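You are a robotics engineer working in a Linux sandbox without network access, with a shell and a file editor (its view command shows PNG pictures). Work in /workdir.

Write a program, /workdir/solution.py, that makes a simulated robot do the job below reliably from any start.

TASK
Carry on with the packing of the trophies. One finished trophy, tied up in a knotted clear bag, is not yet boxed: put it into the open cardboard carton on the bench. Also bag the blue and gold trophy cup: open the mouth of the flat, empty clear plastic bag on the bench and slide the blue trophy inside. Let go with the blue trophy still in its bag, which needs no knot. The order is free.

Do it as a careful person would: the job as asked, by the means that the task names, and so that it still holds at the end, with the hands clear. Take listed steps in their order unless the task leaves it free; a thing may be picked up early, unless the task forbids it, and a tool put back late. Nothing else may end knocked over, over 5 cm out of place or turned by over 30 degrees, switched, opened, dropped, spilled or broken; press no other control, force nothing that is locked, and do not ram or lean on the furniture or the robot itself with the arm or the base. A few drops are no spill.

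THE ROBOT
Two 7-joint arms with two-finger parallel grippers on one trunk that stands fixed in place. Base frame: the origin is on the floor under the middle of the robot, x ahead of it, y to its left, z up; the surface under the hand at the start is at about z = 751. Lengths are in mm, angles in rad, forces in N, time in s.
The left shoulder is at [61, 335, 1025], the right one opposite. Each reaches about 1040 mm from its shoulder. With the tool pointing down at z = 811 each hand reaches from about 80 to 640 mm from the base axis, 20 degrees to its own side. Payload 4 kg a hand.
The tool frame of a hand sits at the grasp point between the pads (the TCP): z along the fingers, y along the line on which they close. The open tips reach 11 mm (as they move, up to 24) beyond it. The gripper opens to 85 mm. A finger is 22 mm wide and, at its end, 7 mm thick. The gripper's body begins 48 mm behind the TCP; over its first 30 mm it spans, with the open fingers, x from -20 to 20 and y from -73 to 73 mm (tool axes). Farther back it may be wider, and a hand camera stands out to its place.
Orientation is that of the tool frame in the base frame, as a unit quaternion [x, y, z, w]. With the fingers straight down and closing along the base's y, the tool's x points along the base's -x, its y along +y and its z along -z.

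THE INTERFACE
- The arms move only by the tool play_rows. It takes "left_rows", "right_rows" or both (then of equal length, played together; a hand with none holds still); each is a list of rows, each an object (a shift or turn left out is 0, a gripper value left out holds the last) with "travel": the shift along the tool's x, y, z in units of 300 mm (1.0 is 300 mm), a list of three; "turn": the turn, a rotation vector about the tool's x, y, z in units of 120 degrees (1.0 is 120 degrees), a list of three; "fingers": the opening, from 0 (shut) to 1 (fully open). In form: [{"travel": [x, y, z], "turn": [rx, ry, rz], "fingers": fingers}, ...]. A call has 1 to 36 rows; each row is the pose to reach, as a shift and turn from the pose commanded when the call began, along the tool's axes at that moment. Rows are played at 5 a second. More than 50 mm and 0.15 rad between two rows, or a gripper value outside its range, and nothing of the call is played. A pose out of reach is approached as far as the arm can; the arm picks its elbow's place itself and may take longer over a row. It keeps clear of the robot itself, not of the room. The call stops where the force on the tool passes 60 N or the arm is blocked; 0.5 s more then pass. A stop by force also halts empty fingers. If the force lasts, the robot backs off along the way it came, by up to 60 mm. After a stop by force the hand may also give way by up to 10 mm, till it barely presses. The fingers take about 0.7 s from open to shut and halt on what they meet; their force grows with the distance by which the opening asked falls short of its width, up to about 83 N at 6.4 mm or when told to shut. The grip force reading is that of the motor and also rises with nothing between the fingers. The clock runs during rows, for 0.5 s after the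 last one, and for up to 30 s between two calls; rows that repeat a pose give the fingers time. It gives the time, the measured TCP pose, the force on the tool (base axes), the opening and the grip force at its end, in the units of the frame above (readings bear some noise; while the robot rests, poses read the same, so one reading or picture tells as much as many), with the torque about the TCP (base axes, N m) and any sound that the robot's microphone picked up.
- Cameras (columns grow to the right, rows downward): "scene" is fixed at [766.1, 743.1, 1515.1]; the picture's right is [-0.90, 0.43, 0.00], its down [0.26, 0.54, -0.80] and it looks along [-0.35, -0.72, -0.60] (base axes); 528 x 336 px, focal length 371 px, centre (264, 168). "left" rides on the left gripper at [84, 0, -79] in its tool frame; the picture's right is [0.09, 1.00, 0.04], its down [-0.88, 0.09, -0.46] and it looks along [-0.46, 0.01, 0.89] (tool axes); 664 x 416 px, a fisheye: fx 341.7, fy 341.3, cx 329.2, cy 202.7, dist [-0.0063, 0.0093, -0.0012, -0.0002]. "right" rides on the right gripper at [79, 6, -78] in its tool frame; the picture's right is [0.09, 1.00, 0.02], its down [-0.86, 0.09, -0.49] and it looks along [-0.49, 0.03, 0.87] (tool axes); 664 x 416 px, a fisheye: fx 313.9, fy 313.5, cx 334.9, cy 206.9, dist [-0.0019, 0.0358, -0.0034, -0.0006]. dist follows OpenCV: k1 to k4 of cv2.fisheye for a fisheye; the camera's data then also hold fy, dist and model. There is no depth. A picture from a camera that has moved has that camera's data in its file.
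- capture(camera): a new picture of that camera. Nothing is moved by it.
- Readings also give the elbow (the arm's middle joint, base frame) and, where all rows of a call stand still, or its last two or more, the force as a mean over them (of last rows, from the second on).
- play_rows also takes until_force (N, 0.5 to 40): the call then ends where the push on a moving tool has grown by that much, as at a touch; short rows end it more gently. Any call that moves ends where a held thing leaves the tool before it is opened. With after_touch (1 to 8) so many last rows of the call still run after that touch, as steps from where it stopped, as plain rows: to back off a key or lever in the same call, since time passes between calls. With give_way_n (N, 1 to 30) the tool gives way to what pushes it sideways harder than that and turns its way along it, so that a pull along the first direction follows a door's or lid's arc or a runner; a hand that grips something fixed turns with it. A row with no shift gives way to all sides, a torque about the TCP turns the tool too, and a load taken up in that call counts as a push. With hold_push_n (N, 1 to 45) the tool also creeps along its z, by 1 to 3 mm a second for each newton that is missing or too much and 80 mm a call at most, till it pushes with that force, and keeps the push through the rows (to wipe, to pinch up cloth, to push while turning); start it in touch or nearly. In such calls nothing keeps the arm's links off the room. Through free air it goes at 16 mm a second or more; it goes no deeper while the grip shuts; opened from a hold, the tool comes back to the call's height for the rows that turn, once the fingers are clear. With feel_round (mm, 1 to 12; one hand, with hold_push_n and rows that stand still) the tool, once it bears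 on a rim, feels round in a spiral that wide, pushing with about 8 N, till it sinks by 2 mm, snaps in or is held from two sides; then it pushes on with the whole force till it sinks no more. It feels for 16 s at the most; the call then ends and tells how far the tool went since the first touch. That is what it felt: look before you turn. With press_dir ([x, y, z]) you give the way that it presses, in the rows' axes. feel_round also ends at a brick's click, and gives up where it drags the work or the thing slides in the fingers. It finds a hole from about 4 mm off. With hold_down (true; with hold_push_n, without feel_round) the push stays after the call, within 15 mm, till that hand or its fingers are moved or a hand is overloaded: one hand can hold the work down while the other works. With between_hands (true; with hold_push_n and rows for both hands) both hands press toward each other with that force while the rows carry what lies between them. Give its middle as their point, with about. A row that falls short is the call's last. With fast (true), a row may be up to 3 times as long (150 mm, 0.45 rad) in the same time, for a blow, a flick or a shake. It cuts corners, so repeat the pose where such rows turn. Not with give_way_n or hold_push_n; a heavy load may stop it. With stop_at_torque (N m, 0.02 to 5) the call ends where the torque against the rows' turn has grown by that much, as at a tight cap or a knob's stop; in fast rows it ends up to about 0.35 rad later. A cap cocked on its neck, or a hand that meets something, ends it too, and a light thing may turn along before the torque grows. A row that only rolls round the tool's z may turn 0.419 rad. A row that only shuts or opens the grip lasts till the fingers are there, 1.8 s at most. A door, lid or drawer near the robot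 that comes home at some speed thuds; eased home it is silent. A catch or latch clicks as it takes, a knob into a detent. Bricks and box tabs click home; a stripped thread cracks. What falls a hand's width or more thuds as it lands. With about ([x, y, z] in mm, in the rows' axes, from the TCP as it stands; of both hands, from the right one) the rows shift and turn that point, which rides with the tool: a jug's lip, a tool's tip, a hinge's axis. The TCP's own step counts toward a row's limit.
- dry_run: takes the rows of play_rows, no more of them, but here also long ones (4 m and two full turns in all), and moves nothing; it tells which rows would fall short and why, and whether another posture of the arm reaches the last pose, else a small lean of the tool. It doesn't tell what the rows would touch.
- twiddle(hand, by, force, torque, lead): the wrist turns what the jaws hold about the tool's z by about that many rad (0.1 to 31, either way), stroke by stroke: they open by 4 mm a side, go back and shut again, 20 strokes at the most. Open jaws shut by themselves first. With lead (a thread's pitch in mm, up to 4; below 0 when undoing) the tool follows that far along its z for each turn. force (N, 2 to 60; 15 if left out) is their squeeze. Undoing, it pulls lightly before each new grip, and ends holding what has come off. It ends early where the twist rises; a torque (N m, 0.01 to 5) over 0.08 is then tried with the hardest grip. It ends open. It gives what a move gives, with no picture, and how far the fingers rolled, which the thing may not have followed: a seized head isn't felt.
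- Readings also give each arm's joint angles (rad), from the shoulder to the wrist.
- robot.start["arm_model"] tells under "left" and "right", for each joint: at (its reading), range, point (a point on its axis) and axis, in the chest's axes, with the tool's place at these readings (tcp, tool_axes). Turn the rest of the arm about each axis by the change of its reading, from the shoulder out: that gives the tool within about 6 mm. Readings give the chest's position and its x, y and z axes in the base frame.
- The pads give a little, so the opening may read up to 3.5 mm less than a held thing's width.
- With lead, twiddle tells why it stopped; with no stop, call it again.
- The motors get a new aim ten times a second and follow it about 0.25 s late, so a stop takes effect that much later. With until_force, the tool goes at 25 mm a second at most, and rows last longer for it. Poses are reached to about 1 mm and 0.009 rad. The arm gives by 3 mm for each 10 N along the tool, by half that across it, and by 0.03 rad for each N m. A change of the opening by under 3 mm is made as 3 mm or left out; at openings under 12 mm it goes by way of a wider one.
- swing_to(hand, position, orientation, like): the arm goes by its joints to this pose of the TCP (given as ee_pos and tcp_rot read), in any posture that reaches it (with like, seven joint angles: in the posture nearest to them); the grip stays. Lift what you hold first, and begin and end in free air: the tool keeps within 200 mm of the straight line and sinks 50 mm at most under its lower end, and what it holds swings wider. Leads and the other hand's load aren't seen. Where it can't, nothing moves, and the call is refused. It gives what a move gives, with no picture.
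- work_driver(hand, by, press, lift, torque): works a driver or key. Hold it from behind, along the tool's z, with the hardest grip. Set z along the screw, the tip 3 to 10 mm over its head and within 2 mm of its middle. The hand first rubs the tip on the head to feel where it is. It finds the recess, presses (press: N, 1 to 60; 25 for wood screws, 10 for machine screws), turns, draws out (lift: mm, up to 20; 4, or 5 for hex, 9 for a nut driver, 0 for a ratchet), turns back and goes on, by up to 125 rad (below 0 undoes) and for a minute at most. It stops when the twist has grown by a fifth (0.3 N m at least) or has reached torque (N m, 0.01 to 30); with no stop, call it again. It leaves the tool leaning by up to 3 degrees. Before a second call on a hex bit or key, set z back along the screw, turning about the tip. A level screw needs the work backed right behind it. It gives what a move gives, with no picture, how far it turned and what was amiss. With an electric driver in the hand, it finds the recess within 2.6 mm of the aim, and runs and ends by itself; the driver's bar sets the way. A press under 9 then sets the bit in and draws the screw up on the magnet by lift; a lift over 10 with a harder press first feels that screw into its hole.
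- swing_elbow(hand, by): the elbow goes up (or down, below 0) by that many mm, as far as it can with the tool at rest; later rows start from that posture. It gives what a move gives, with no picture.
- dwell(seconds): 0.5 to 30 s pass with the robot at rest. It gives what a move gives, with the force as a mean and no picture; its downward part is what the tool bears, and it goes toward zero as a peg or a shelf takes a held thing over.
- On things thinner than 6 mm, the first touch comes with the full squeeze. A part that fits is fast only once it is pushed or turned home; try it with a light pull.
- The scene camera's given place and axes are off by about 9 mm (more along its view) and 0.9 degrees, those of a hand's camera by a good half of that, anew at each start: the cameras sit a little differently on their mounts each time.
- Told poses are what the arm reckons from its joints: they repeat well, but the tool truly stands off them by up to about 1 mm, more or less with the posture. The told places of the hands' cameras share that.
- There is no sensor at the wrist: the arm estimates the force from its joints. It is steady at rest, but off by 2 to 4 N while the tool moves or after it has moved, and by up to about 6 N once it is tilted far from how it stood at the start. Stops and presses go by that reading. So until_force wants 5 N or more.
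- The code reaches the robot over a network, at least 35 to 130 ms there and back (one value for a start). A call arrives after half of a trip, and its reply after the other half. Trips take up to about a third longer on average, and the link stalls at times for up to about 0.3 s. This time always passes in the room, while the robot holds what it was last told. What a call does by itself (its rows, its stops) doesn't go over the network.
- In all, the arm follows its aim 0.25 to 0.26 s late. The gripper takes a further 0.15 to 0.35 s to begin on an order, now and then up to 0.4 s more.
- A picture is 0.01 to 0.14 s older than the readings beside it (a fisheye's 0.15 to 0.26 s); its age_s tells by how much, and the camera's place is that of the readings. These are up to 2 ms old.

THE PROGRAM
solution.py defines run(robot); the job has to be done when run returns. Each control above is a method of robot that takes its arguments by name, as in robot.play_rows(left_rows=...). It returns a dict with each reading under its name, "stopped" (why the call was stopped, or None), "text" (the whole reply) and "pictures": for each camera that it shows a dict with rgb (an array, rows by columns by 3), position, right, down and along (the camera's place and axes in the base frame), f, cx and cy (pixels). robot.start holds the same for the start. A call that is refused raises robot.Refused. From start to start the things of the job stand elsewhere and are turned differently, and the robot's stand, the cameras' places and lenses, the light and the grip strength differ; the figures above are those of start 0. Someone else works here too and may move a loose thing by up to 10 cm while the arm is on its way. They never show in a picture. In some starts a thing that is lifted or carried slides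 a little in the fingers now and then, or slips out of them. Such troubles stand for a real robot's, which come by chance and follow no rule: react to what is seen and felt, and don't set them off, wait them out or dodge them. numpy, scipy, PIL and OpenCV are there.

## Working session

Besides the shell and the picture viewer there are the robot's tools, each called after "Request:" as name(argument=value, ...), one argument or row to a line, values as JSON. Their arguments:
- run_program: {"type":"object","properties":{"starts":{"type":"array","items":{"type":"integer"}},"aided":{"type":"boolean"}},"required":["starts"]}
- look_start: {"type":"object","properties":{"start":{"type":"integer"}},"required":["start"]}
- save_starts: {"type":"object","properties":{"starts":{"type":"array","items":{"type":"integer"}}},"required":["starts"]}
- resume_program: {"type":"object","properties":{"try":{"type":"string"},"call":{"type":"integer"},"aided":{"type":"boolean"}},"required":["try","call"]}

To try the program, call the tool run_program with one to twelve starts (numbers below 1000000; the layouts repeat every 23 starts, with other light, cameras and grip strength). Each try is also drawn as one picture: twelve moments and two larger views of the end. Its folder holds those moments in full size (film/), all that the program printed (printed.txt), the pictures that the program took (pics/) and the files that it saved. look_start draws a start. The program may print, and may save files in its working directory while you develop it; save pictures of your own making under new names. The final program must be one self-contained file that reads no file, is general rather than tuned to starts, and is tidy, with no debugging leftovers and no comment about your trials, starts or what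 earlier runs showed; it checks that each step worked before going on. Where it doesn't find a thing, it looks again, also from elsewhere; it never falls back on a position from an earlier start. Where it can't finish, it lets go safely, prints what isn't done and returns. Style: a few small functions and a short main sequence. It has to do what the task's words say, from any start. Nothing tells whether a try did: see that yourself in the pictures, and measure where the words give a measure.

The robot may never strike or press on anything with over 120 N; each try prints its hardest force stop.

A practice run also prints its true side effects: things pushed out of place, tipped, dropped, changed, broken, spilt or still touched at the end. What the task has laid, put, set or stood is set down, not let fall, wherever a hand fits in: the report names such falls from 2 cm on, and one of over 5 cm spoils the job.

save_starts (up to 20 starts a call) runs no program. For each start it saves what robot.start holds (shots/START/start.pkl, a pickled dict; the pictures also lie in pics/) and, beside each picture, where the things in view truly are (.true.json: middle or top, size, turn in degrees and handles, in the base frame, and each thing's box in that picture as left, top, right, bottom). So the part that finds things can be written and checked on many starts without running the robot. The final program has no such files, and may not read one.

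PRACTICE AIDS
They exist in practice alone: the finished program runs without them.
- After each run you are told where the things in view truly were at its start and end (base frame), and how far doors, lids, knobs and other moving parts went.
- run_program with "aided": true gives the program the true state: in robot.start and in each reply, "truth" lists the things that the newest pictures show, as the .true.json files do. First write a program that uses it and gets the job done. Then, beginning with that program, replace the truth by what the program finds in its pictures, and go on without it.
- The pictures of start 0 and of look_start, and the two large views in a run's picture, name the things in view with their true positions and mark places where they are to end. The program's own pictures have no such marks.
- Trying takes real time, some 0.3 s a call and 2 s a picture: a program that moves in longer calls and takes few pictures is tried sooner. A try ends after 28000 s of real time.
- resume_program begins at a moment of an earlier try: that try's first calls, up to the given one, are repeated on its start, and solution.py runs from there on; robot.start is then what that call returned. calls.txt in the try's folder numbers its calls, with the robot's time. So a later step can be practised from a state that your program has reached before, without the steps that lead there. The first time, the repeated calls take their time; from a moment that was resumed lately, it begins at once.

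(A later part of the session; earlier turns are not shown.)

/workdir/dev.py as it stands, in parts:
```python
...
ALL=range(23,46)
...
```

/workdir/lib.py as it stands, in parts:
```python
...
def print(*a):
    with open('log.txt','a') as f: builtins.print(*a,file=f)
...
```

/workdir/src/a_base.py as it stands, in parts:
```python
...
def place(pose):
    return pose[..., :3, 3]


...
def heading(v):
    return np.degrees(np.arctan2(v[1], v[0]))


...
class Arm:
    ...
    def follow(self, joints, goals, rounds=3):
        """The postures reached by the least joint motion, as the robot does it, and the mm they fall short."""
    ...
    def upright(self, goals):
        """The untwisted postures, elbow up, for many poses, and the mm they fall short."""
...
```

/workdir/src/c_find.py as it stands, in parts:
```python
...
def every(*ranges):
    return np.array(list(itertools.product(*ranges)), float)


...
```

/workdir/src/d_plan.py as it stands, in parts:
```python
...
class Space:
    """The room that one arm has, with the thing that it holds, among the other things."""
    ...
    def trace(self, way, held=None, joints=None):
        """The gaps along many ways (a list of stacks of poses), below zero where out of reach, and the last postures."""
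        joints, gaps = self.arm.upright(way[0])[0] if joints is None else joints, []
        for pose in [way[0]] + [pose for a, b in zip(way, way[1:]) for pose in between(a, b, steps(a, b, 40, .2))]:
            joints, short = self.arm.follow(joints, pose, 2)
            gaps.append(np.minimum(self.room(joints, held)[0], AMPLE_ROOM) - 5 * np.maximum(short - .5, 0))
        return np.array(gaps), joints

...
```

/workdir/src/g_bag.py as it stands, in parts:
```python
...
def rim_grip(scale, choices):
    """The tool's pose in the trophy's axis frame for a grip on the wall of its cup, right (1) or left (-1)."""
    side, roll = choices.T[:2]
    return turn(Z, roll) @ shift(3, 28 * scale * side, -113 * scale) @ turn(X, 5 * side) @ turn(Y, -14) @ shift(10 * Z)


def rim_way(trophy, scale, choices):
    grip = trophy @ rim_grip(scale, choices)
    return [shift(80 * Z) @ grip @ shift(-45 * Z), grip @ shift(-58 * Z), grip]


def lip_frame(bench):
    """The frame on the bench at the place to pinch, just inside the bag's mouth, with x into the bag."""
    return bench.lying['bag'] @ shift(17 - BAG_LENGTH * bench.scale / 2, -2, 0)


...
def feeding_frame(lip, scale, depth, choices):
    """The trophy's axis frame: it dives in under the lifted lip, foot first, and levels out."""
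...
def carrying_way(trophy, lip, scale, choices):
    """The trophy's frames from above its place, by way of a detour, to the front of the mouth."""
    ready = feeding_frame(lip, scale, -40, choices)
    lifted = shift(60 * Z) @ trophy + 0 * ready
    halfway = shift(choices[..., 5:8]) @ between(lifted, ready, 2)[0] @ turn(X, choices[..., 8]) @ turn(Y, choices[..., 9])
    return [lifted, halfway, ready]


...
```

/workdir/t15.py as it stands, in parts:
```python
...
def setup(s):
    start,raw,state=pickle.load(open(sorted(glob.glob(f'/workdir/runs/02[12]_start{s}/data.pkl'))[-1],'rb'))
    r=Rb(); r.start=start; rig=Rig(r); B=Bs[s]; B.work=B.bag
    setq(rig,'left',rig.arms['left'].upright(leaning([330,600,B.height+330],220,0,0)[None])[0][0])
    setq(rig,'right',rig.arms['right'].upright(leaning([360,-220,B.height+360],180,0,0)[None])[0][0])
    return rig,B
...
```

```bash
cd /workdir && cat src/e_look.py src/f_pack.py src/g_bag.py dbg.py e15.py t15.py t18.py dev.py sh.py
```

```text
# ---------------------------------------------------------------- looking and taking

def find(name, views, bench, near=None):
    """Note where the pack, the trophy or the bag lies, or forget it if the views don't show it."""
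    if name == 'bag':
        frame, fit = find_bag(views, bench.height, bench.scale)
    else:
        frame, fit = find_round(pack_fit if name == 'pack' else trophy_fit, views, bench, near)
    note('find', name, round(fit, 2), place(frame), None if near is None else difference(near, frame))
    bench.lying.pop(name, None)
    if fit > {'pack': .55, 'trophy': .38, 'bag': .3}[name]:
        bench.lying[name] = frame
    return bench.lying.get(name)


def tour(rig, height):
    """Pairs of views of the whole bench, by the left and the right hand from four stations."""
    views = []
    for station in ((360, 220, 180, 0, 0), (360, -220, 180, 0, 0)), ((430, 300, 270, 0, 15), (390, -250, 170, -10, 30)), \
                   ((480, 90, 310, 310, 65), (390, -420, 90, 0, 30)), ((480, 150, 0, 0, 28), (380, -540, 15, 15, 65)):
        rig.try_move({hand: [leaning([x, y, height], *angles)] for hand, (x, y, *angles) in zip(HANDS, station)}, opening=0.)
        if not views:
            for hand in HANDS:
                rig.untwist(hand)
        views.append(rig.look(*HANDS))
    return zip(*views)


def survey(rig):
    first = [View(picture, camera, rig) for camera, picture in rig.state['pictures'].items()]
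    left, right = tour(rig, min(rig.pose(hand)[2, 3] for hand in HANDS) + 30)
    scene = rig.look('scene')
    calibrate(rig, [*first, *left, *right, *scene])
    height = bench_height([view for view in first if view.camera in HANDS] + [*left, *right])
    carton, scale, fit = find_carton([left[2], *right[1:], *scene], height, height / 756)
    bench = SimpleNamespace(height=height, scale=scale, carton=carton, lying={})
    bench.work = find('bag', [left[0], left[3], right[1]], bench)
    find('pack', [left[0], left[1], left[3]], bench)
    find('trophy', [left[0], left[2], right[0]], bench)
    return bench


def seek(rig, bench, name):
    if name not in bench.lying:
        raise Setback(f'the {name} is not to be seen')


def take(rig, bench, hand, name, way_to, opening, least_width):
    """Go along the way to a thing, looking again at both stops on it, and grip it."""
    def look_again(before):
        now = find(name, rig.look(hand), bench, before)
        if now is None or steps(before, now, 30, .25) > 1:
            rig.move(hand, way_to(before)[0])
            raise Setback(f'the {name} is no longer where it was')
        return now

    rig.grip(hand, opening)
    travel(rig, bench, hand, way_to(bench.lying[name])[0])
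    from_above = look_again(bench.lying[name])
    rig.move(hand, way_to(from_above)[1], pace=25)
    thing = look_again(from_above)
    thing = thing @ shift(difference(thing, from_above)[0] * Z)
    rig.move(hand, way_to(thing)[1])
    arrived = rig.try_move({hand: way_to(thing)[2:]}, pace=10, until_force=8)
    note('take', arrived, rig.state['stopped'])
    if not arrived or rig.grip(hand, 0, 3) < least_width:
        rig.grip(hand, opening)
        rig.move(hand, *way_to(thing)[1::-1], pace=25)
        raise Setback(f'the grip on the {name} failed')
    note('held', rig.opening(hand), rig.state[hand + '_finger_force'])
    del bench.lying[name]
    rig.held[hand] = inverse(rig.pose(hand)) @ thing


# ---------------------------------------------------------------- boxing the pack

def top_grip(scale, tilt):
    """The tool's pose in a round thing's axis frame for a grip from above, leaning over the foot by tilt."""
    return shift(9 * scale, 0, 42 * scale) @ turn(Y, -84 - tilt) @ turn(Z, 180)


def descent(thing, scale, tilt):
    """The way down to a grip from above; it begins where the camera sees the whole thing."""
    grip = thing @ top_grip(scale, tilt)
    return [shift(130 * Z) @ thing @ top_grip(scale, np.maximum(tilt, 30)), shift(25 * Z) @ grip @ shift(-45 * Z), grip]


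def boxing_way(rig, bench, choices):
    """For rows of choices: the way from above the carton down into the gap along its middle."""
    tilt, yaw, roll, pitch, along, spare, up, back, aside, lean = choices.T
    pack = bench.carton @ shift(along, 0, 35 * bench.scale + spare) @ pointing(0 * Z, yaw, pitch + 5) @ turn(Z, roll)
    laid = pack @ top_grip(bench.scale, tilt)
    out = unit((place(bench.carton) - rig.arms['right'].shoulder) * [1, 1, 0])
    offset = np.stack([335 * bench.scale + up, back, aside], -1) @ [Z, -out, np.cross(out, Z)]
    return [shift(offset) @ turn(np.cross(out, Z), lean, place(laid)) @ laid, shift(75 * Z) @ laid, laid]


def plan_boxing(rig, bench):
    picking, laying = (Space(rig, bench, 'right', opening, 'pack') for opening in (FULL_OPENING, 70))

    def gaps(choices):
        tilt = choices[:, 0]
        return np.vstack([picking.trace(descent(bench.lying['pack'], bench.scale, tilt))[0],
                          laying.trace(boxing_way(rig, bench, choices), inverse(top_grip(bench.scale, tilt)))[0]])

    def awkwardness(choices):
        tilt, yaw = choices.T[:2]
        return np.column_stack([tilt / 25, np.maximum(np.abs(tilt - 19) - 19, 0), (yaw - 180 * np.round(yaw / 180)) / 4,
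                                (yaw - 180) / 90, choices[:, 2:] / [15, 3, 10, 4, 25, 100, 60, 25]])

    choices = every([0, 12, 24, 36], [0, 180], range(-45, 46, 15), [0], [0], [0], [0], [0, 60, 120], [0], [0, 15, 30])
    return choose(gaps, awkwardness, choices, [5, 3, 7, 2, 5, 3, 15, 20, 20, 6])


def box_pack(rig, bench):
    seek(rig, bench, 'pack')
    park(rig, bench, 'left')
    choice = plan_boxing(rig, bench)
    above, low, laid = boxing_way(rig, bench, choice)
    take(rig, bench, 'right', 'pack', lambda pack: descent(pack, bench.scale, choice[0]), FULL_OPENING, 35)
    rig.move('right', *descent(rig.pose('right') @ rig.held['right'], bench.scale, choice[0])[:1], pace=20)
    rig.look('right')
    travel(rig, bench, 'right', above)
    rig.look('right', 'scene')
    rig.move('right', low, pace=25)
    rig.try_move({'right': [laid]}, pace=10, until_force=6)
    note('laid', (place(rig.pose('right') @ rig.held['right'])[2] - bench.height) / bench.scale, rig.force('right'), rig.opening('right'), rig.state['stopped'])
    rig.grip('right', rig.opening('right') + 12)
    rig.held['right'] = None
    rig.move('right', low, pace=15)
    rig.move('right', above, pace=30)
    rig.look('right')


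# ---------------------------------------------------------------- bagging the trophy

TROPHY_LENGTH = 227.
RIM_OPENING = 24.


def rim_grip(scale, choices):
    """The tool's pose in the trophy's axis frame for a grip on the wall of its cup, right (1) or left (-1)."""
    side, roll = choices.T[:2]
    return turn(Z, roll) @ shift(3, 28 * scale * side, -113 * scale) @ turn(X, 5 * side) @ turn(Y, -14) @ shift(10 * Z)


def rim_way(trophy, scale, choices):
    grip = trophy @ rim_grip(scale, choices)
    return [shift(80 * Z) @ grip @ shift(-45 * Z), grip @ shift(-58 * Z), grip]


def lip_frame(bench):
    """The frame on the bench at the place to pinch, just inside the bag's mouth, with x into the bag."""
    return bench.lying['bag'] @ shift(17 - BAG_LENGTH * bench.scale / 2, -2, 0)


def lifted_lip(lip, scale, depth):
    """Where the pinched place is held when the trophy's foot is that far into the mouth."""
    marks = [0, 100, TROPHY_LENGTH * scale + 35, TROPHY_LENGTH * scale + 50]
    return lip @ shift(np.interp(depth, marks, [60, 60, 10, 0]), 0, np.interp(depth, marks, [110, 120, 110, 102]))


def holding_pose(lip, scale, depth):
    lean = np.interp(depth, [0, TROPHY_LENGTH * scale], [10, 22])
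    return lifted_lip(lip, scale, depth) @ leaning(0 * Z, 180, 180, lean) @ shift(-24 * Z)


def feeding_frame(lip, scale, depth, choices):
    """The trophy's axis frame: it dives in under the lifted lip, foot first, and levels out."""
    first_roll, last_roll, skew = choices.T[2:5]
    length = TROPHY_LENGTH * scale
    roll = first_roll + (last_roll - first_roll) * np.clip(depth / length, 0, 1)
    pitch = np.interp(depth, [-40, 0, 60, 130, length + 35], [33, 25, 15, 8, 5])
    below = np.interp(depth, [60, 150], [34, 51 * scale])
    return lifted_lip(lip, scale, depth) @ pointing(0 * Z, skew, pitch) @ shift(-below, 0, depth - 22 - length / 2) @ turn(Z, roll)


def carrying_way(trophy, lip, scale, choices):
    """The trophy's frames from above its place, by way of a detour, to the front of the mouth."""
    ready = feeding_frame(lip, scale, -40, choices)
    lifted = shift(60 * Z) @ trophy + 0 * ready
    halfway = shift(choices[..., 5:8]) @ between(lifted, ready, 2)[0] @ turn(X, choices[..., 8]) @ turn(Y, choices[..., 9])
    return [lifted, halfway, ready]


def plan_bagging(rig, bench):
    scale, lip, trophy, left = bench.scale, lip_frame(bench), bench.lying['trophy'], rig.arms['left']
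    free, beside_left = (Space(rig, bench, 'right', RIM_OPENING, 'trophy') for _ in range(2))
    beside_left.balls = np.vstack([free.balls, arm_balls(left, left.upright(holding_pose(lip, scale, 0)[None])[0], 0)[1][0]])

    def gaps(choices):
        grip = rim_grip(scale, choices)
        picking, joints = free.trace(rim_way(trophy, scale, choices))
        carrying, joints = beside_left.trace(carrying_way(trophy, lip, scale, choices) @ grip, inverse(grip), joints)
        frames = [feeding_frame(lip, scale, depth, choices) for depth in (0, 60, 130, TROPHY_LENGTH * scale + 50)]
        return np.vstack([picking, carrying, free.trace(frames @ grip, None, joints)[0]])

    choices = every([1, -1], [0, 20, 40], [20, 45, 70, 95], [0, 25], [0], [0, 70], [0, 70], [0, 60], [0], [0])
    return choose(gaps, lambda rows: rows[:, 1:] / [25, 60, 25, 2.5, 50, 80, 30, 20, 20], choices,
                  [0, 7, 10, 8, 2, 25, 25, 20, 7, 7])


def pinch_lip(rig, bench):
    """Pinch up the upper sheet of the bag at its mouth with the left hand."""
    for attempt in range(4):
        down = lip_frame(bench) @ leaning(0 * Z, 180, 0, 0)
        rig.grip('left', 42 * bench.scale)
        travel(rig, bench, 'left', shift(130 * Z) @ down @ shift(-40 * X))
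        find('bag', rig.look('left'), bench, bench.lying['bag'])
        down = lip_frame(bench) @ leaning(0 * Z, 180, 0, 0)
        rig.move('left', shift(50 * Z) @ down, pace=30)
        rig.move('left', shift(28 * Z) @ down)
        rig.grip('left', 42 * bench.scale, 5, hold_push_n=4)
        rig.grip('left', 0, hold_push_n=4)
        note('pinch', rig.opening('left'), rig.force('left'), place(rig.pose('left'))[2] - bench.height)
        rig.try_move({'left': [shift(80 * Z) @ down]}, pace=15)
        if rig.opening('left') > .7:
            return
    raise Setback('the mouth of the bag could not be pinched')


def measure_held(rig, bench):
    """The trophy's axis frame in the right hand, as the cameras show it."""
    views, tool, held = rig.look(*HANDS), rig.pose('right'), rig.held['right']

    def slid(guesses):
        return shift(guesses[..., :3]) @ turn(X, guesses[..., 3]) @ turn(Y, guesses[..., 4]) @ held

    best, fit = search(lambda guesses, coarse: trophy_fit(views, tool @ slid(guesses), bench.scale, coarse / 2),
                       every([-6, 0, 6], [0], [-6, 0, 6, 12], range(-9, 10, 3), range(-30, 16, 3)), [3, 2, 3, 2, 2], keep=12)
    note('in hand', best, fit)
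    return slid(best)


def bag_trophy(rig, bench):
    side, gap = plan_bagging(rig, bench)
    take(rig, bench, 'right', 'trophy', lambda trophy: rim_way(trophy, bench.scale, side), RIM_OPENING, 3)
    rig.move('right', shift(70 * Z) @ rig.pose('right'), pace=20)
    rig.look('right')
    grip = inverse(rig.held['right'])
    travel(rig, bench, 'right', shift(-40, -150, 20) @ feeding_poses(lip_frame(bench), bench.scale, -40)[1] @ grip)

import time, pickle
np.set_printoptions(precision=2, suppress=True, linewidth=200)
T0 = time.time()
def note(*a):
    with open('log.txt', 'a') as f: print(round(time.time() - T0), *a, file=f)

def run(robot):
    rig=Rig(robot); bench=survey(rig); box_pack(rig,bench); park(rig,bench,'right')
from dev import *
Bs=pickle.load(open('v/bench.pkl','rb'))
def setq(rig,h,q,o=0):
    T=rig.arms[h].forward(q[None])[0][0]; rig.state=dict(rig.state); rig.state.update({h+'_joint angles':q,h+'_ee_pos':place(T),h+'_tcp_rot':Rotation.from_matrix(T[:3,:3]).as_quat(),h+'_opening':o})
def setup(s):
    start,raw,state=pickle.load(open(sorted(glob.glob(f'/workdir/runs/02[12]_start{s}/data.pkl'))[-1],'rb'))
    r=Rb(); r.start=start; rig=Rig(r); B=Bs[s]; B.work=B.bag
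    setq(rig,'left',rig.arms['left'].upright(leaning([330,600,B.height+330],220,0,0)[None])[0][0])
    setq(rig,'right',rig.arms['right'].upright(leaning([360,-220,B.height+360],180,0,0)[None])[0][0])
    return rig,B
if __name__=='__main__':
  for s in ALL:
    rig,B=setup(s); t0=time.time()
    for rel in (0,1):
        if rel: B.pack=axis_frame(B.bag@shift(-285*B.scale,20,0)@turn(Z,-90),B.scale)
        c,g=plan_boxing(rig,B); grip,way=boxing_way(rig,B,c[None]); 
        print(s,rel,c.round(),round(g,1),Space(rig,B,'right',70).trace(way,inverse(grip))[:,0].round(),round(time.time()-t0,1),flush=True)
        if g>10: break
from t15 import *
import dev
dev.note=print
for s in ALL:
    rig,B=setup(s); B.lying=dict(bag=B.bag,trophy=B.trophy); t0=time.time()
    print(s,end=' ')
    c=plan_bagging(rig,B)
    if s in(23,35,37,41) and c is not None:
        sp=Space(rig,B,'right',24,'trophy'); k=B.scale; lip=lip_frame(B); g=rim_grip(k,c)
        W=rim_way(B.trophy,k,c)+[f@g for f in carrying_way(B.trophy,lip,k,c)+[feeding_frame(lip,k,d,c) for d in (0,60,130,227*k+50)]]
        for i in range(len(W)): print('    ',sp.trace([w[None] for w in W[:i+1]])[1],(place(W[i])-310*W[i][:3,2]).round())
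        print(time.time()-t0)
import glob,pickle,time,sys,os
for f in sorted(glob.glob('/workdir/src/*.py')): exec(compile(open(f).read(),f,'exec'))
from tools import sheet, truth as truth_of
np.set_printoptions(precision=2,suppress=True,linewidth=200)
class Rb: pass
def dataset(s):
    start,raw,state=pickle.load(open(sorted(glob.glob(f'/workdir/runs/02[12]_start{s}/data.pkl'))[-1],'rb'))
    r=Rb(); r.start=start; rig=Rig(r); views=[]
    for p in raw:
        if p['tool'] is not None:
            h=p['camera']; rig.state={h+'_ee_pos':p['tool'][:3,3],h+'_tcp_rot':Rotation.from_matrix(p['tool'][:3,:3]).as_quat(),h+'_opening':p['opening']}
        views.append(View(p,p['camera'],rig))
    rig.state=state
    T=truth_of(s) if s<43 else start['truth']; g=lambda n:[t for t in T if t['name']==n]
    car=g('packing carton')[0]
    tr=dict(zt=car['foot_top_z'][0],k=car['size'][0]/293,carton=(*car['centre'][:2],car['yaw']),pack=np.array(g('knotted trophy pack')[0]['centre']),trophy=np.array(min(g('trophy cup'),key=lambda t:np.hypot(t['centre'][0]-400,t['centre'][1]+200))['centre']),bag=np.array(g('clear plastic bag')[0]['corners']))
    if os.path.exists(f'/workdir/v/cal{s}.pkl'): m,tr['zv']=pickle.load(open(f'/workdir/v/cal{s}.pkl','rb')); rig.mounts.update(m)
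    return rig,views,tr
ALL=range(23,46)
def note(*a): pass
import sys,glob,os
from tools import *
run=sorted(glob.glob('runs/'+sys.argv[1]+'*'))[-1] if sys.argv[1]!='last' else sorted(glob.glob('runs/*'))[-1]
fs=sorted(glob.glob(run+'/pics/*.png'))
fs=[f for f in fs if not os.path.basename(f).startswith('000')]
cols=int(sys.argv[2]) if len(sys.argv)>2 else 3
if len(sys.argv)>3 and sys.argv[3]!='all': fs=eval('fs['+sys.argv[3]+']') if ':' in sys.argv[3] else [fs[int(i)] for i in sys.argv[3].split(',')]
sc=float(sys.argv[4]) if len(sys.argv)>4 else 1
ims=[]
for f in fs:
    im=np.array(Image.open(f).convert('RGB')); cv2.putText(im,os.path.basename(f)[:-4],(5,18),0,0.6,(255,0,0),2); ims.append(im)
sheet(ims,cols,'v/s.png',sc); print(run,len(fs))
```

```bash
cd /workdir && cat e11.py; ls runs | tail -50; nproc
```

```text
D={'zt': 855.0, 'k': 1.118942731277533, 'q': [503.98531062853226, 82.64116037265478, 855.0], 'a': [0.9989507591808753, 0.04579716947534099, 0.0], 'ya': 2.6249026404811415, 'relp': [4.380685889380309, 32.45829823506225, 8.997886605512893], 'relq': [0.05109538510878955, -0.13034731060999627, -0.011327574164304192, 0.9900861206485413]}
def run(robot):
    g=Rig(robot); zt=D['zt']; k=D['k']; a=np.array(D['a']); b=np.cross(UP,a); q=np.array(D['q'])
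    def st(t): r=g.last; say(t,r['left_opening'],r['left_ft_force'],r['right_opening'],r['right_ft_force'],r['stopped'],round(time.time()-g.t0))
    pl,RL=g.cmd['left']; pr,RR=g.cmd['right']
    g.move(left=(pl-a*10-UP*8,RL),right=(pr+a*15-UP*8,RR),step=8); st('deeper')
    g.look('right'); g.look('scene')
    g.grip('right',22,hold=2); st('open')
    pr,RR=g.cmd['right']
    g.move(right=(pr-RR[:,2]*70,RR),step=12); st('out')
    g.look('right'); g.look('left'); g.show('bag','trophy cup')
    g.move(right=(pr-RR[:,2]*120+b*30,RR),step=20); st('out')
    g.look('right'); g.look('left'); g.look('scene')
    g.grip('left',30,hold=2); st('open left')
    pl,RL=g.cmd['left']
    g.move(left=(pl+UP*100,RL),step=20)
    g.look('right'); g.look('scene')
    g.move(left=(q+a*150+UP*250,DOWN))
    g.look('left'); g.show('bag','trophy cup')
003_start0
004_start0
005_start0
006_start0
007_start0
008_start0
009_start0
010_start20
011_start12
011_start14
011_start20
012_start14
013_start14
014_start14
015_start14
016_start14
016_start20
017_start14
019_start20
019_start6
020_start46
020_start47
021_start23
021_start24
021_start25
021_start26
021_start27
021_start28
021_start29
021_start30
021_start31
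021_start32
021_start33
021_start34
022_start35
022_start36
022_start37
022_start38
022_start39
022_start40
022_start41
022_start42
022_start43
022_start44
022_start45
023_start23
023_start37
024_start23
024_start30
2
```

View /workdir/start0/pics/000_scene.png

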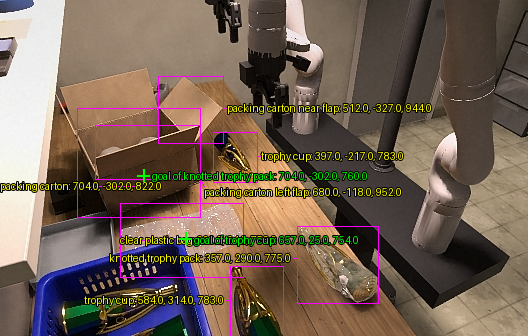

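```bash
cd /workdir && cat > t19.py <<'EOF'
from t15 import *
import dev
rig,B=setup(23)
print(rig.arms['right'].limits)
for s in ALL:
    rig,B=setup(s); B.lying=dict(bag=B.bag,trophy=B.trophy); k=B.scale; lip=lip_frame(B)
    sp=Space(rig,B,'right',24,'trophy')
    ch=every([1,-1],[-20,0,20,40])
    g,q=sp.trace(rim_way(B.trophy,k,ch))
    print(s,'k %.2f z %.0f'%(k,B.height),'lip',place(lip)[:2].round(),round(heading(lip[:3,0])),'tro',place(B.trophy)[:2].round(),round(heading(B.trophy[:3,2])),'car',place(B.carton)[:2].round(),round(heading(B.carton[:3,0])),g.min(0).round(),q[1])
EOF
python t19.py
```

```text
[[-2.97 -2.12 -2.97  0.3  -2.97 -1.96 -2.97]
 [ 2.97  2.12  2.97  2.45  2.97  1.96  2.97]]
23 k 1.00 z 752 lip [517.  33.] -5 tro [ 397. -219.] 95 car [ 707. -303.] -83 [-134.  -14.  -26.  -93.   21.  -19.   15.  -12.] [-0.59  1.18 -0.02  1.58 -0.75  1.49  2.85]
24 k 1.13 z 865 lip [560.  93.] -1 tro [ 404. -204.] 80 car [ 770. -506.] -13 [-156.   30.   30.  -78.  -65.  -13.   30.   30.] [-0.73  0.85 -0.02  1.9  -0.86  1.46  2.81]
25 k 1.13 z 857 lip [552.  93.] 1 tro [ 406. -205.] 81 car [ 750. -304.] -8 [-149.   30.   30.  -78.  -60.   -7.   30.   30.] [-0.71  0.88 -0.02  1.87 -0.85  1.46  2.8 ]
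26 k 1.11 z 850 lip [552.  58.] -5 tro [ 382. -222.] 76 car [ 715. -433.] 91 [-195.   30.   30.  -80.   26.  -93.   30.   30.] [-0.84  0.86 -0.03  1.99 -0.83  1.39  2.89]
27 k 1.10 z 834 lip [682. 162.] -5 tro [ 508. -109.] 75 car [ 933. -489.] -113 [-255.   30.   30.  -82.   30. -180.   30.   30.] [-0.46  0.93 -0.04  1.88 -1.19  1.3   2.79]
28 k 1.10 z 825 lip [534.  -3.] -7 tro [ 354. -272.] 73 car [ 690. -402.] -5 [-125.   30.   30.  -82.   30.  -82.   30.   30.] [-1.    0.93 -0.02  1.96 -0.73  1.39  2.94]
29 k 1.11 z 830 lip [554. 105.] -1 tro [ 400. -183.] 79 car [ 861. -571.] -41 [-213.   30.   30.  -81.   30. -142.   30.   30.] [-0.71  0.92 -0.04  1.97 -0.91  1.35  2.9 ]
30 k 1.13 z 854 lip [485.   8.] -3 tro [ 319. -283.] 77 car [ 579. -649.] -88 [-165.  -29.  -32.  -77.   12.  -29.   -1.  -22.] [-1.03  0.86 -0.02  1.93 -0.63  1.49  2.9 ]
31 k 1.13 z 848 lip [559.  70.] 2 tro [ 419. -230.] 82 car [ 744. -276.] -174 [-119.   30.   30.  -78.  -92.   30.   30.   30.] [-0.73  0.93 -0.02  1.75 -0.82  1.52  2.77]
32 k 0.99 z 751 lip [511.  62.] -2 tro [ 403. -195.] 98 car [ 686. -466.] 133 [-162.  -39.  -43.  -95.   14.  -13.  -10.  -30.] [-0.51  1.18 -0.02  1.57 -0.77  1.48  2.83]
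33 k 1.14 z 868 lip [566. 127.] 2 tro [ 425. -174.] 82 car [ 853. -438.] 43 [-144.   30.   30.  -77. -103.   20.   30.   30.] [-0.63  0.85 -0.02  1.87 -0.92  1.45  2.77]
34 k 1.09 z 819 lip [511. 103.] 1 tro [ 369. -187.] 82 car [ 737. -485.] 84 [-144.   30.   30.  -83.   30. -138.   30.   30.] [-0.74  0.94 -0.03  2.   -0.85  1.33  2.95]
35 k 0.98 z 741 lip [500. 111.] 5 tro [ 395. -156.] 88 car [ 790. -459.] 5 [ -43.   15.   30.  -96.   30. -139.   30.   30.] [-0.56  1.16 -0.04  1.84 -0.93  1.28  2.97]
36 k 0.99 z 751 lip [500.  37.] 0 tro [ 366. -220.] 80 car [ 753. -451.] -131 [  0. -36.  30. -95.  30. -96.  30.  30.] [-0.82  1.13 -0.06  1.92 -0.82  1.24  2.97]
37 k 1.13 z 854 lip [504.  88.] 2 tro [ 361. -211.] 82 car [ 905. -525.] -78 [-175.   30.   30.  -78.    4.  -60.   30.   30.] [-0.79  0.86 -0.02  1.96 -0.78  1.43  2.88]
38 k 1.13 z 846 lip [538.  -3.] -5 tro [ 365. -287.] 75 car [ 815. -635.] 9 [-142.   30.   30.  -78.  -15.  -18.   30.   30.] [-0.98  0.9  -0.02  1.86 -0.71  1.49  2.86]
39 k 1.10 z 834 lip [552.  12.] -5 tro [ 380. -258.] 75 car [ 716. -594.] -5 [-173.   30.   30.  -82.   30.  -73.   30.   30.] [-0.91  0.92 -0.02  1.92 -0.79  1.42  2.89]
40 k 0.99 z 749 lip [507. -12.] -5 tro [ 349. -264.] 76 car [ 713. -566.] -31 [ 13. -35.  30. -94.  30. -69.  30.  30.] [-0.98  1.13 -0.07  1.92 -0.74  1.24  2.97]
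41 k 0.99 z 743 lip [523. -40.] -6 tro [ 398. -291.] 94 car [ 625. -322.] -8 [-121.  -23.  -22.  -95.  -27.   21.    1.  -26.] [-0.7   1.24 -0.01  1.42 -0.66  1.6   2.81]
42 k 1.13 z 849 lip [493.  84.] -1 tro [ 376. -213.] 98 car [ 704. -476.] 115 [-121.  -18.  -24.  -77. -114.   30.   30.   15.] [-0.58  0.97 -0.01  1.62 -0.7   1.63  2.75]
43 k 1.01 z 756 lip [494. 100.] 5 tro [ 380. -179.] 86 car [ 790. -499.] -180 [ -53.   17.   30.  -92.   30. -120.   30.   30.] [-0.65  1.11 -0.04  1.88 -0.87  1.28  2.97]
44 k 1.14 z 868 lip [543.  71.] 1 tro [ 436. -228.] 101 car [ 797. -478.] 110 [  30.  -84. -248. -414.  -99.   30.   30.  -60.] [-0.55  1.04 -0.06  1.32 -0.71  1.78  2.57]
45 k 0.98 z 743 lip [536.  30.] -5 tro [ 378. -212.] 75 car [ 727. -341.] -4 [  30.  -86.   30.  -96.   30. -103.   30.   30.] [-0.9   1.15 -0.13  2.   -0.87  1.12  2.97]
```

```bash
cd /workdir && cat > t19.py <<'EOF'
from t15 import *
import dev
def flip(q):
    q=q.copy(); q[:,4]+=np.pi; q[:,5]*=-1; q[:,6]+=np.pi; return (q+np.pi)%(2*np.pi)-np.pi
for s in ALL:
    rig,B=setup(s); B.lying=dict(bag=B.bag,trophy=B.trophy); k=B.scale; lip=lip_frame(B); arm=rig.arms['right']
    sp=Space(rig,B,'right',24,'trophy')
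    ch=every([1,-1],[-20,0,20,40])
    way=rim_way(B.trophy,k,ch)
    q0=arm.follow(flip(arm.upright(way[0])[0]),way[0],10)[0]
    g,q=sp.trace(way,None,q0)
    print(s,g.min(0).round(),q[1])
    if s in (23,27,28,35,37,38):
      c=np.array([[1,0,0,0,0,0,0,30,0,0.]]); gr=rim_grip(k,c)
      W=rim_way(B.trophy,k,c)+[f@gr for f in carrying_way(B.trophy,lip,k,c)+[feeding_frame(lip,k,d,c) for d in (0,60,130,227*k+50)]]
      for i in range(1,len(W)):
        a,b=sp.trace(W[:i+1],None,q0[1:2]); a2,b2=sp.trace(W[:i+1])
        print('    ',b[0],a[-1].round(),b2[0],a2[-1].round(),(place(W[i])-310*W[i][:,:3,2]).round())
EOF
python t19.py
```

```text
23 [  8. -14. -26. -93.  30.  30.  15. -12.] [-0.59  1.18 -0.02  1.58  2.39 -1.49 -0.3 ]
     [-0.64  1.17  0.01  1.45  2.44 -1.62 -0.35] [21.] [-0.64  1.17  0.01  1.45 -0.7   1.62  2.8 ] [21.] [[ 494. -659.  915.]]
     [-0.59  1.18 -0.02  1.58  2.39 -1.49 -0.3 ] [30.] [-0.59  1.18 -0.02  1.58 -0.75  1.49  2.85] [30.] [[ 484. -605.  896.]]
     [-0.59  1.05 -0.02  1.63  2.4  -1.55 -0.36] [-15.] [-0.59  1.05 -0.02  1.63 -0.74  1.55  2.79] [-15.] [[ 484. -605.  956.]]
     [-0.51  0.25 -0.1   2.45  1.49 -0.94 -0.36] [-771.] [-0.51  0.25 -0.1   2.45 -1.65  0.94  2.78] [-777.] [[ 208. -393. 1112.]]
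     [-0.82 -0.86 -1.52  2.02 -0.51  0.63 -0.63] [-30.] [-0.87 -0.62 -1.81  2.01 -2.97 -0.55  1.92] [-122.] [[ 112.   14. 1212.]]
     [-0.88 -1.01 -1.67  2.12 -0.62  0.37 -0.66] [-44.] [-0.94 -0.83 -1.89  2.13 -2.97 -0.3   1.74] [-64.] [[ 104.   15. 1128.]]
     [-1.03 -1.18 -1.88  2.17 -0.75  0.05 -0.69] [-48.] [-1.04 -1.15 -1.92  2.17 -2.97 -0.04  1.57] [-90.] [[ 123.   13. 1032.]]
     [-1.2  -1.33 -2.05  2.13 -0.81 -0.2  -0.75] [-40.] [-1.15 -1.44 -1.92  2.13 -2.97  0.12  1.4 ] [-94.] [[164.  10. 955.]]
     [-1.49 -1.42 -2.15  1.99 -0.74 -0.39 -0.79] [-26.] [-1.37 -1.65 -1.88  1.98 -2.97  0.26  1.29] [-81.] [[255.   2. 901.]]
24 [ 30.  30.  30. -78.  30.  30.  30.  30.] [-0.73  0.85 -0.02  1.9   2.28 -1.46 -0.34]
25 [ 30.  30.  30. -78.  30.  30.  30.  30.] [-0.71  0.88 -0.02  1.87  2.29 -1.46 -0.34]
26 [ 30.  30.  30. -80.  30.  30.  30.  30.] [-0.84  0.86 -0.03  1.99  2.31 -1.39 -0.25]
27 [ 30.  30.  30. -82.  30.  30.  30.  30.] [-0.46  0.93 -0.04  1.88  1.95 -1.3  -0.35]
     [-0.54  0.9   0.01  1.82  2.05 -1.41 -0.4 ] [30.] [-0.54  0.9   0.01  1.83 -1.09  1.41  2.74] [30.] [[ 451. -567. 1000.]]
     [-0.46  0.93 -0.04  1.88  1.95 -1.3  -0.35] [30.] [-0.46  0.93 -0.04  1.88 -1.19  1.3   2.79] [30.] [[ 460. -513.  981.]]
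     [-0.46  0.79 -0.04  1.89  1.97 -1.35 -0.48] [30.] [-0.46  0.79 -0.04  1.89 -1.17  1.35  2.67] [30.] [[ 460. -513. 1041.]]
     [ 0.14  0.1  -0.26  2.34  0.87 -0.39 -0.74] [29.] [ 0.14  0.1  -0.27  2.35 -2.28  0.39  2.41] [29.] [[ 282. -240. 1203.]]
     [ 1.84  1.08  1.79  1.36 -0.88  1.15 -0.4 ] [-58.] [ 1.7   0.65  0.97  1.34 -2.97 -0.9   2.1 ] [-160.] [[ 258.  141. 1305.]]
     [ 1.88  1.22  1.76  1.53 -0.97  0.91 -0.37] [-39.] [ 1.75  0.77  1.02  1.52 -2.95 -0.63  1.92] [-43.] [[ 249.  142. 1218.]]
     [ 1.84  1.4   1.69  1.61 -1.1   0.64 -0.36] [-52.] [ 1.76  1.01  1.13  1.61 -2.93 -0.37  1.76] [-59.] [[ 266.  140. 1119.]]
     [ 1.75  1.54  1.61  1.59 -1.21  0.45 -0.37] [-34.] [ 1.69  1.25  1.2   1.58 -2.97 -0.2   1.64] [-15.] [[ 308.  137. 1036.]]
     [ 1.48  1.64  1.57  1.35 -1.27  0.34 -0.39] [24.] [ 1.43  1.42  1.2   1.35 -2.97 -0.14  1.6 ] [27.] [[419. 127. 978.]]
28 [ 30.  30.  30. -82.  30.  30.  30.  30.] [-1.    0.93 -0.02  1.96  2.41 -1.39 -0.2 ]
     [-1.06  0.91  0.01  1.83  2.48 -1.54 -0.26] [30.] [-1.06  0.91  0.01  1.83 -0.66  1.54  2.89] [30.] [[ 281. -728.  992.]]
     [-1.    0.93 -0.02  1.96  2.41 -1.39 -0.2 ] [30.] [-1.    0.93 -0.02  1.96 -0.73  1.39  2.94] [30.] [[ 292. -675.  972.]]
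     [-1.    0.78 -0.03  1.97  2.42 -1.49 -0.29] [30.] [-1.    0.78 -0.02  1.97 -0.73  1.49  2.85] [30.] [[ 292. -675. 1032.]]
     [-0.93 -0.34 -0.07  2.45  2.01 -1.21 -1.01] [-587.] [-0.93 -0.34 -0.07  2.45 -1.13  1.21  2.13] [-591.] [[ 122. -392. 1195.]]
     [-1.09 -1.37 -0.72  1.92  2.05 -1.5  -2.97] [-196.] [-1.08 -1.36 -0.74  1.92 -1.08  1.47  0.06] [-48.] [[ 110.   -7. 1297.]]
     [-1.1  -1.6  -0.74  2.09  1.88 -1.4  -2.97] [-145.] [-1.06 -1.56 -0.8   2.09 -1.23  1.33  0.08] [-45.] [[ 100.   -6. 1210.]]
     [-1.15 -1.86 -0.84  2.21  1.63 -1.27 -2.97] [-165.] [-1.1  -1.8  -0.92  2.21 -1.49  1.16  0.09] [-48.] [[ 118.   -8. 1111.]]
     [-1.22 -2.07 -0.97  2.22  1.39 -1.14 -2.97] [-644.] [-1.18 -2.01 -1.06  2.22 -1.75  1.05  0.06] [-323.] [[ 159.  -13. 1028.]]
     [-1.46 -2.12 -1.16  2.09  1.05 -0.93 -2.97] [-592.] [-1.46 -2.12 -1.15  2.09 -2.09  0.94  0.13] [-581.] [[271. -27. 970.]]
29 [ 30.  30.  30. -81.  30.  30.  30.  30.] [-0.71  0.92 -0.04  1.97  2.23 -1.35 -0.24]
30 [-20. -29. -32. -77.  30.  30.  -1. -22.] [-1.03  0.86 -0.02  1.93  2.51 -1.49 -0.24]
31 [ 30.  30.  30. -78.  30.  30.  30.  30.] [-0.72  0.93 -0.02  1.75  2.32 -1.52 -0.38]
32 [-25. -39. -43. -95.  30.  28. -10. -30.] [-0.51  1.18 -0.02  1.56  2.37 -1.49 -0.31]
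33 [ 30.  30.  30. -77.  30.  30.  30.  30.] [-0.63  0.85 -0.02  1.86  2.22 -1.45 -0.38]
34 [ 30.  30.  30. -83.  30.  30.  30.  30.] [-0.73  0.94 -0.03  2.    2.29 -1.33 -0.19]
35 [ 30.  30.  30. -96.  30.  30.  30.  30.] [-0.56  1.16 -0.04  1.84  2.21 -1.28 -0.16]
     [-0.62  1.12  0.01  1.75  2.3  -1.4  -0.21] [30.] [-0.62  1.12  0.01  1.75 -0.84  1.4   2.93] [30.] [[ 434. -603.  904.]]
     [-0.56  1.16 -0.04  1.84  2.21 -1.28 -0.16] [30.] [-0.56  1.16 -0.04  1.84 -0.93  1.28  2.97] [15.] [[ 431. -548.  884.]]
     [-0.56  1.01 -0.04  1.89  2.23 -1.34 -0.23] [30.] [-0.56  1.01 -0.04  1.89 -0.91  1.33  2.91] [30.] [[ 431. -548.  944.]]
     [-0.3   0.28 -0.29  2.45  1.   -0.86 -0.15] [-992.] [-0.3   0.29 -0.27  2.45 -2.12  0.89  2.97] [-987.] [[ 205. -331. 1101.]]
     [ 0.9   0.42 -0.7   2.02 -1.88 -1.07  0.92] [30.] [ 0.88  0.05 -0.41  2.44 -2.97  0.25  2.97] [-1866.] [[ 109.   22. 1198.]]
     [ 1.03  0.6  -0.58  2.12 -1.58 -1.15  0.57] [30.] [ 1.37  0.08 -0.03  2.45 -2.97  0.28  2.97] [-2190.] [[ 102.   22. 1114.]]
     [ 1.09  0.83 -0.42  2.15 -1.29 -1.29  0.29] [30.] [ 1.92  0.24  0.48  2.45 -2.97  0.59  2.97] [-2603.] [[ 121.   23. 1020.]]
     [ 1.07  1.02 -0.3   2.08 -1.09 -1.38  0.17] [30.] [ 2.14  0.86  0.77  2.45 -2.97  1.3   2.83] [-3149.] [[162.  27. 945.]]
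     [ 0.96  1.15 -0.19  1.91 -0.9  -1.31  0.18] [30.] [ 1.71  1.25  0.61  2.45 -2.97  1.28  2.2 ] [-2419.] [[248.  35. 892.]]
36 [ 30.  30.  30. -95.  30.  30.  30.  30.] [-0.8   1.12 -0.04  1.92  2.31 -1.26 -0.11]
37 [ 30.  30.  30. -78.  30.  30.  30.  30.] [-0.79  0.86 -0.02  1.95  2.36 -1.44 -0.27]
     [-0.85  0.85  0.01  1.82  2.44 -1.58 -0.32] [30.] [-0.85  0.85  0.01  1.83 -0.71  1.58  2.82] [30.] [[ 360. -676. 1022.]]
     [-0.79  0.86 -0.02  1.95  2.36 -1.44 -0.27] [30.] [-0.79  0.86 -0.02  1.96 -0.78  1.43  2.88] [30.] [[ 362. -622. 1002.]]
     [-0.79  0.72 -0.03  1.95  2.37 -1.54 -0.37] [30.] [-0.79  0.72 -0.03  1.95 -0.77  1.54  2.77] [30.] [[ 362. -622. 1062.]]
     [-0.64 -0.39 -0.15  2.45  1.93 -1.14 -1.21] [-331.] [-0.64 -0.39 -0.15  2.45 -1.21  1.15  1.93] [-336.] [[ 151. -365. 1226.]]
     [-0.94 -1.24 -0.82  1.78  2.12 -1.41 -2.97] [-329.] [-0.91 -1.21 -0.86  1.79 -0.99  1.37 -0.05] [-44.] [[  80.   17. 1330.]]
     [-0.97 -1.49 -0.8   1.97  1.92 -1.33 -2.97] [-205.] [-0.89 -1.39 -0.92  1.97 -1.14  1.18 -0.  ] [-44.] [[  70.   17. 1242.]]
     [-1.02 -1.73 -0.89  2.11  1.67 -1.18 -2.97] [-153.] [-0.93 -1.59 -1.06  2.11 -1.4   0.95  0.07] [-44.] [[  87.   18. 1142.]]
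     [-1.1  -1.93 -1.02  2.14  1.42 -1.03 -2.97] [-416.] [-1.03 -1.77 -1.21  2.14 -1.7   0.8   0.14] [-48.] [[ 129.   19. 1057.]]
     [-1.37 -2.02 -1.13  2.    1.08 -0.9  -2.97] [-515.] [-1.33 -1.9  -1.28  2.   -2.08  0.75  0.29] [-236.] [[247.  23. 997.]]
38 [ 30.  30.  30. -78.  30.  30.  30.  30.] [-0.98  0.9  -0.02  1.86  2.43 -1.49 -0.29]
     [-1.03  0.9   0.01  1.72  2.49 -1.64 -0.33] [30.] [-1.04  0.9   0.01  1.72 -0.65  1.64  2.81] [30.] [[ 308. -749. 1014.]]
     [-0.98  0.9  -0.02  1.86  2.43 -1.49 -0.29] [30.] [-0.98  0.9  -0.02  1.86 -0.71  1.49  2.86] [30.] [[ 317. -696.  995.]]
     [-0.98  0.77 -0.02  1.86  2.43 -1.59 -0.37] [30.] [-0.98  0.77 -0.02  1.86 -0.71  1.59  2.77] [30.] [[ 317. -696. 1055.]]
     [-0.91 -0.31 -0.04  2.45  2.06 -1.26 -1.06] [-334.] [-0.91 -0.31 -0.04  2.45 -1.08  1.27  2.08] [-338.] [[ 134. -412. 1219.]]
     [-1.1  -1.32 -0.67  1.89  2.07 -1.53 -2.97] [-115.] [-1.09 -1.32 -0.68  1.9  -1.07  1.52  0.12] [-48.] [[ 108.  -19. 1322.]]
     [-1.09 -1.54 -0.71  2.08  1.91 -1.4  -2.97] [-61.] [-1.08 -1.52 -0.73  2.08 -1.22  1.37  0.15] [-48.] [[  98.  -18. 1234.]]
     [-1.14 -1.78 -0.83  2.22  1.65 -1.24 -2.97] [-48.] [-1.12 -1.76 -0.86  2.22 -1.48  1.2   0.17] [-48.] [[ 115.  -19. 1134.]]
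     [-1.22 -2.   -0.97  2.25  1.37 -1.12 -2.97] [-448.] [-1.2  -1.98 -1.    2.26 -1.77  1.09  0.16] [-366.] [[ 156.  -23. 1049.]]
     [-1.51 -2.12 -1.08  2.11  1.01 -1.01 -2.94] [-684.] [-1.5  -2.1  -1.1   2.11 -2.14  0.99  0.22] [-646.] [[275. -35. 989.]]
39 [ 30.  30.  30. -82.  30.  30.  30.  30.] [-0.9   0.92 -0.02  1.92  2.35 -1.42 -0.25]
40 [ 30.  30.  30. -94.  30.  30.  30.  30.] [-0.96  1.13 -0.04  1.92  2.39 -1.26 -0.1 ]
41 [-21. -23. -22. -95.  27.  21.   1. -26.] [-0.7   1.24 -0.01  1.42  2.48 -1.6  -0.33]
42 [ -7. -18. -24. -77.  30.  30.  30.  15.] [-0.58  0.97 -0.01  1.62  2.44 -1.63 -0.39]
43 [ 30.  30.  30. -92.  30.  30.  30.  30.] [-0.65  1.11 -0.04  1.88  2.27 -1.29 -0.16]
44 [  30.  -29. -133. -245.   30.   30.   30.  -15.] [-0.58  1.04 -0.12  1.32  2.46 -1.76 -0.6 ]
45 [ 30.  30.  30. -96.  30.  30.  30.  30.] [-0.83  1.15 -0.05  2.    2.22 -1.19 -0.04]
```

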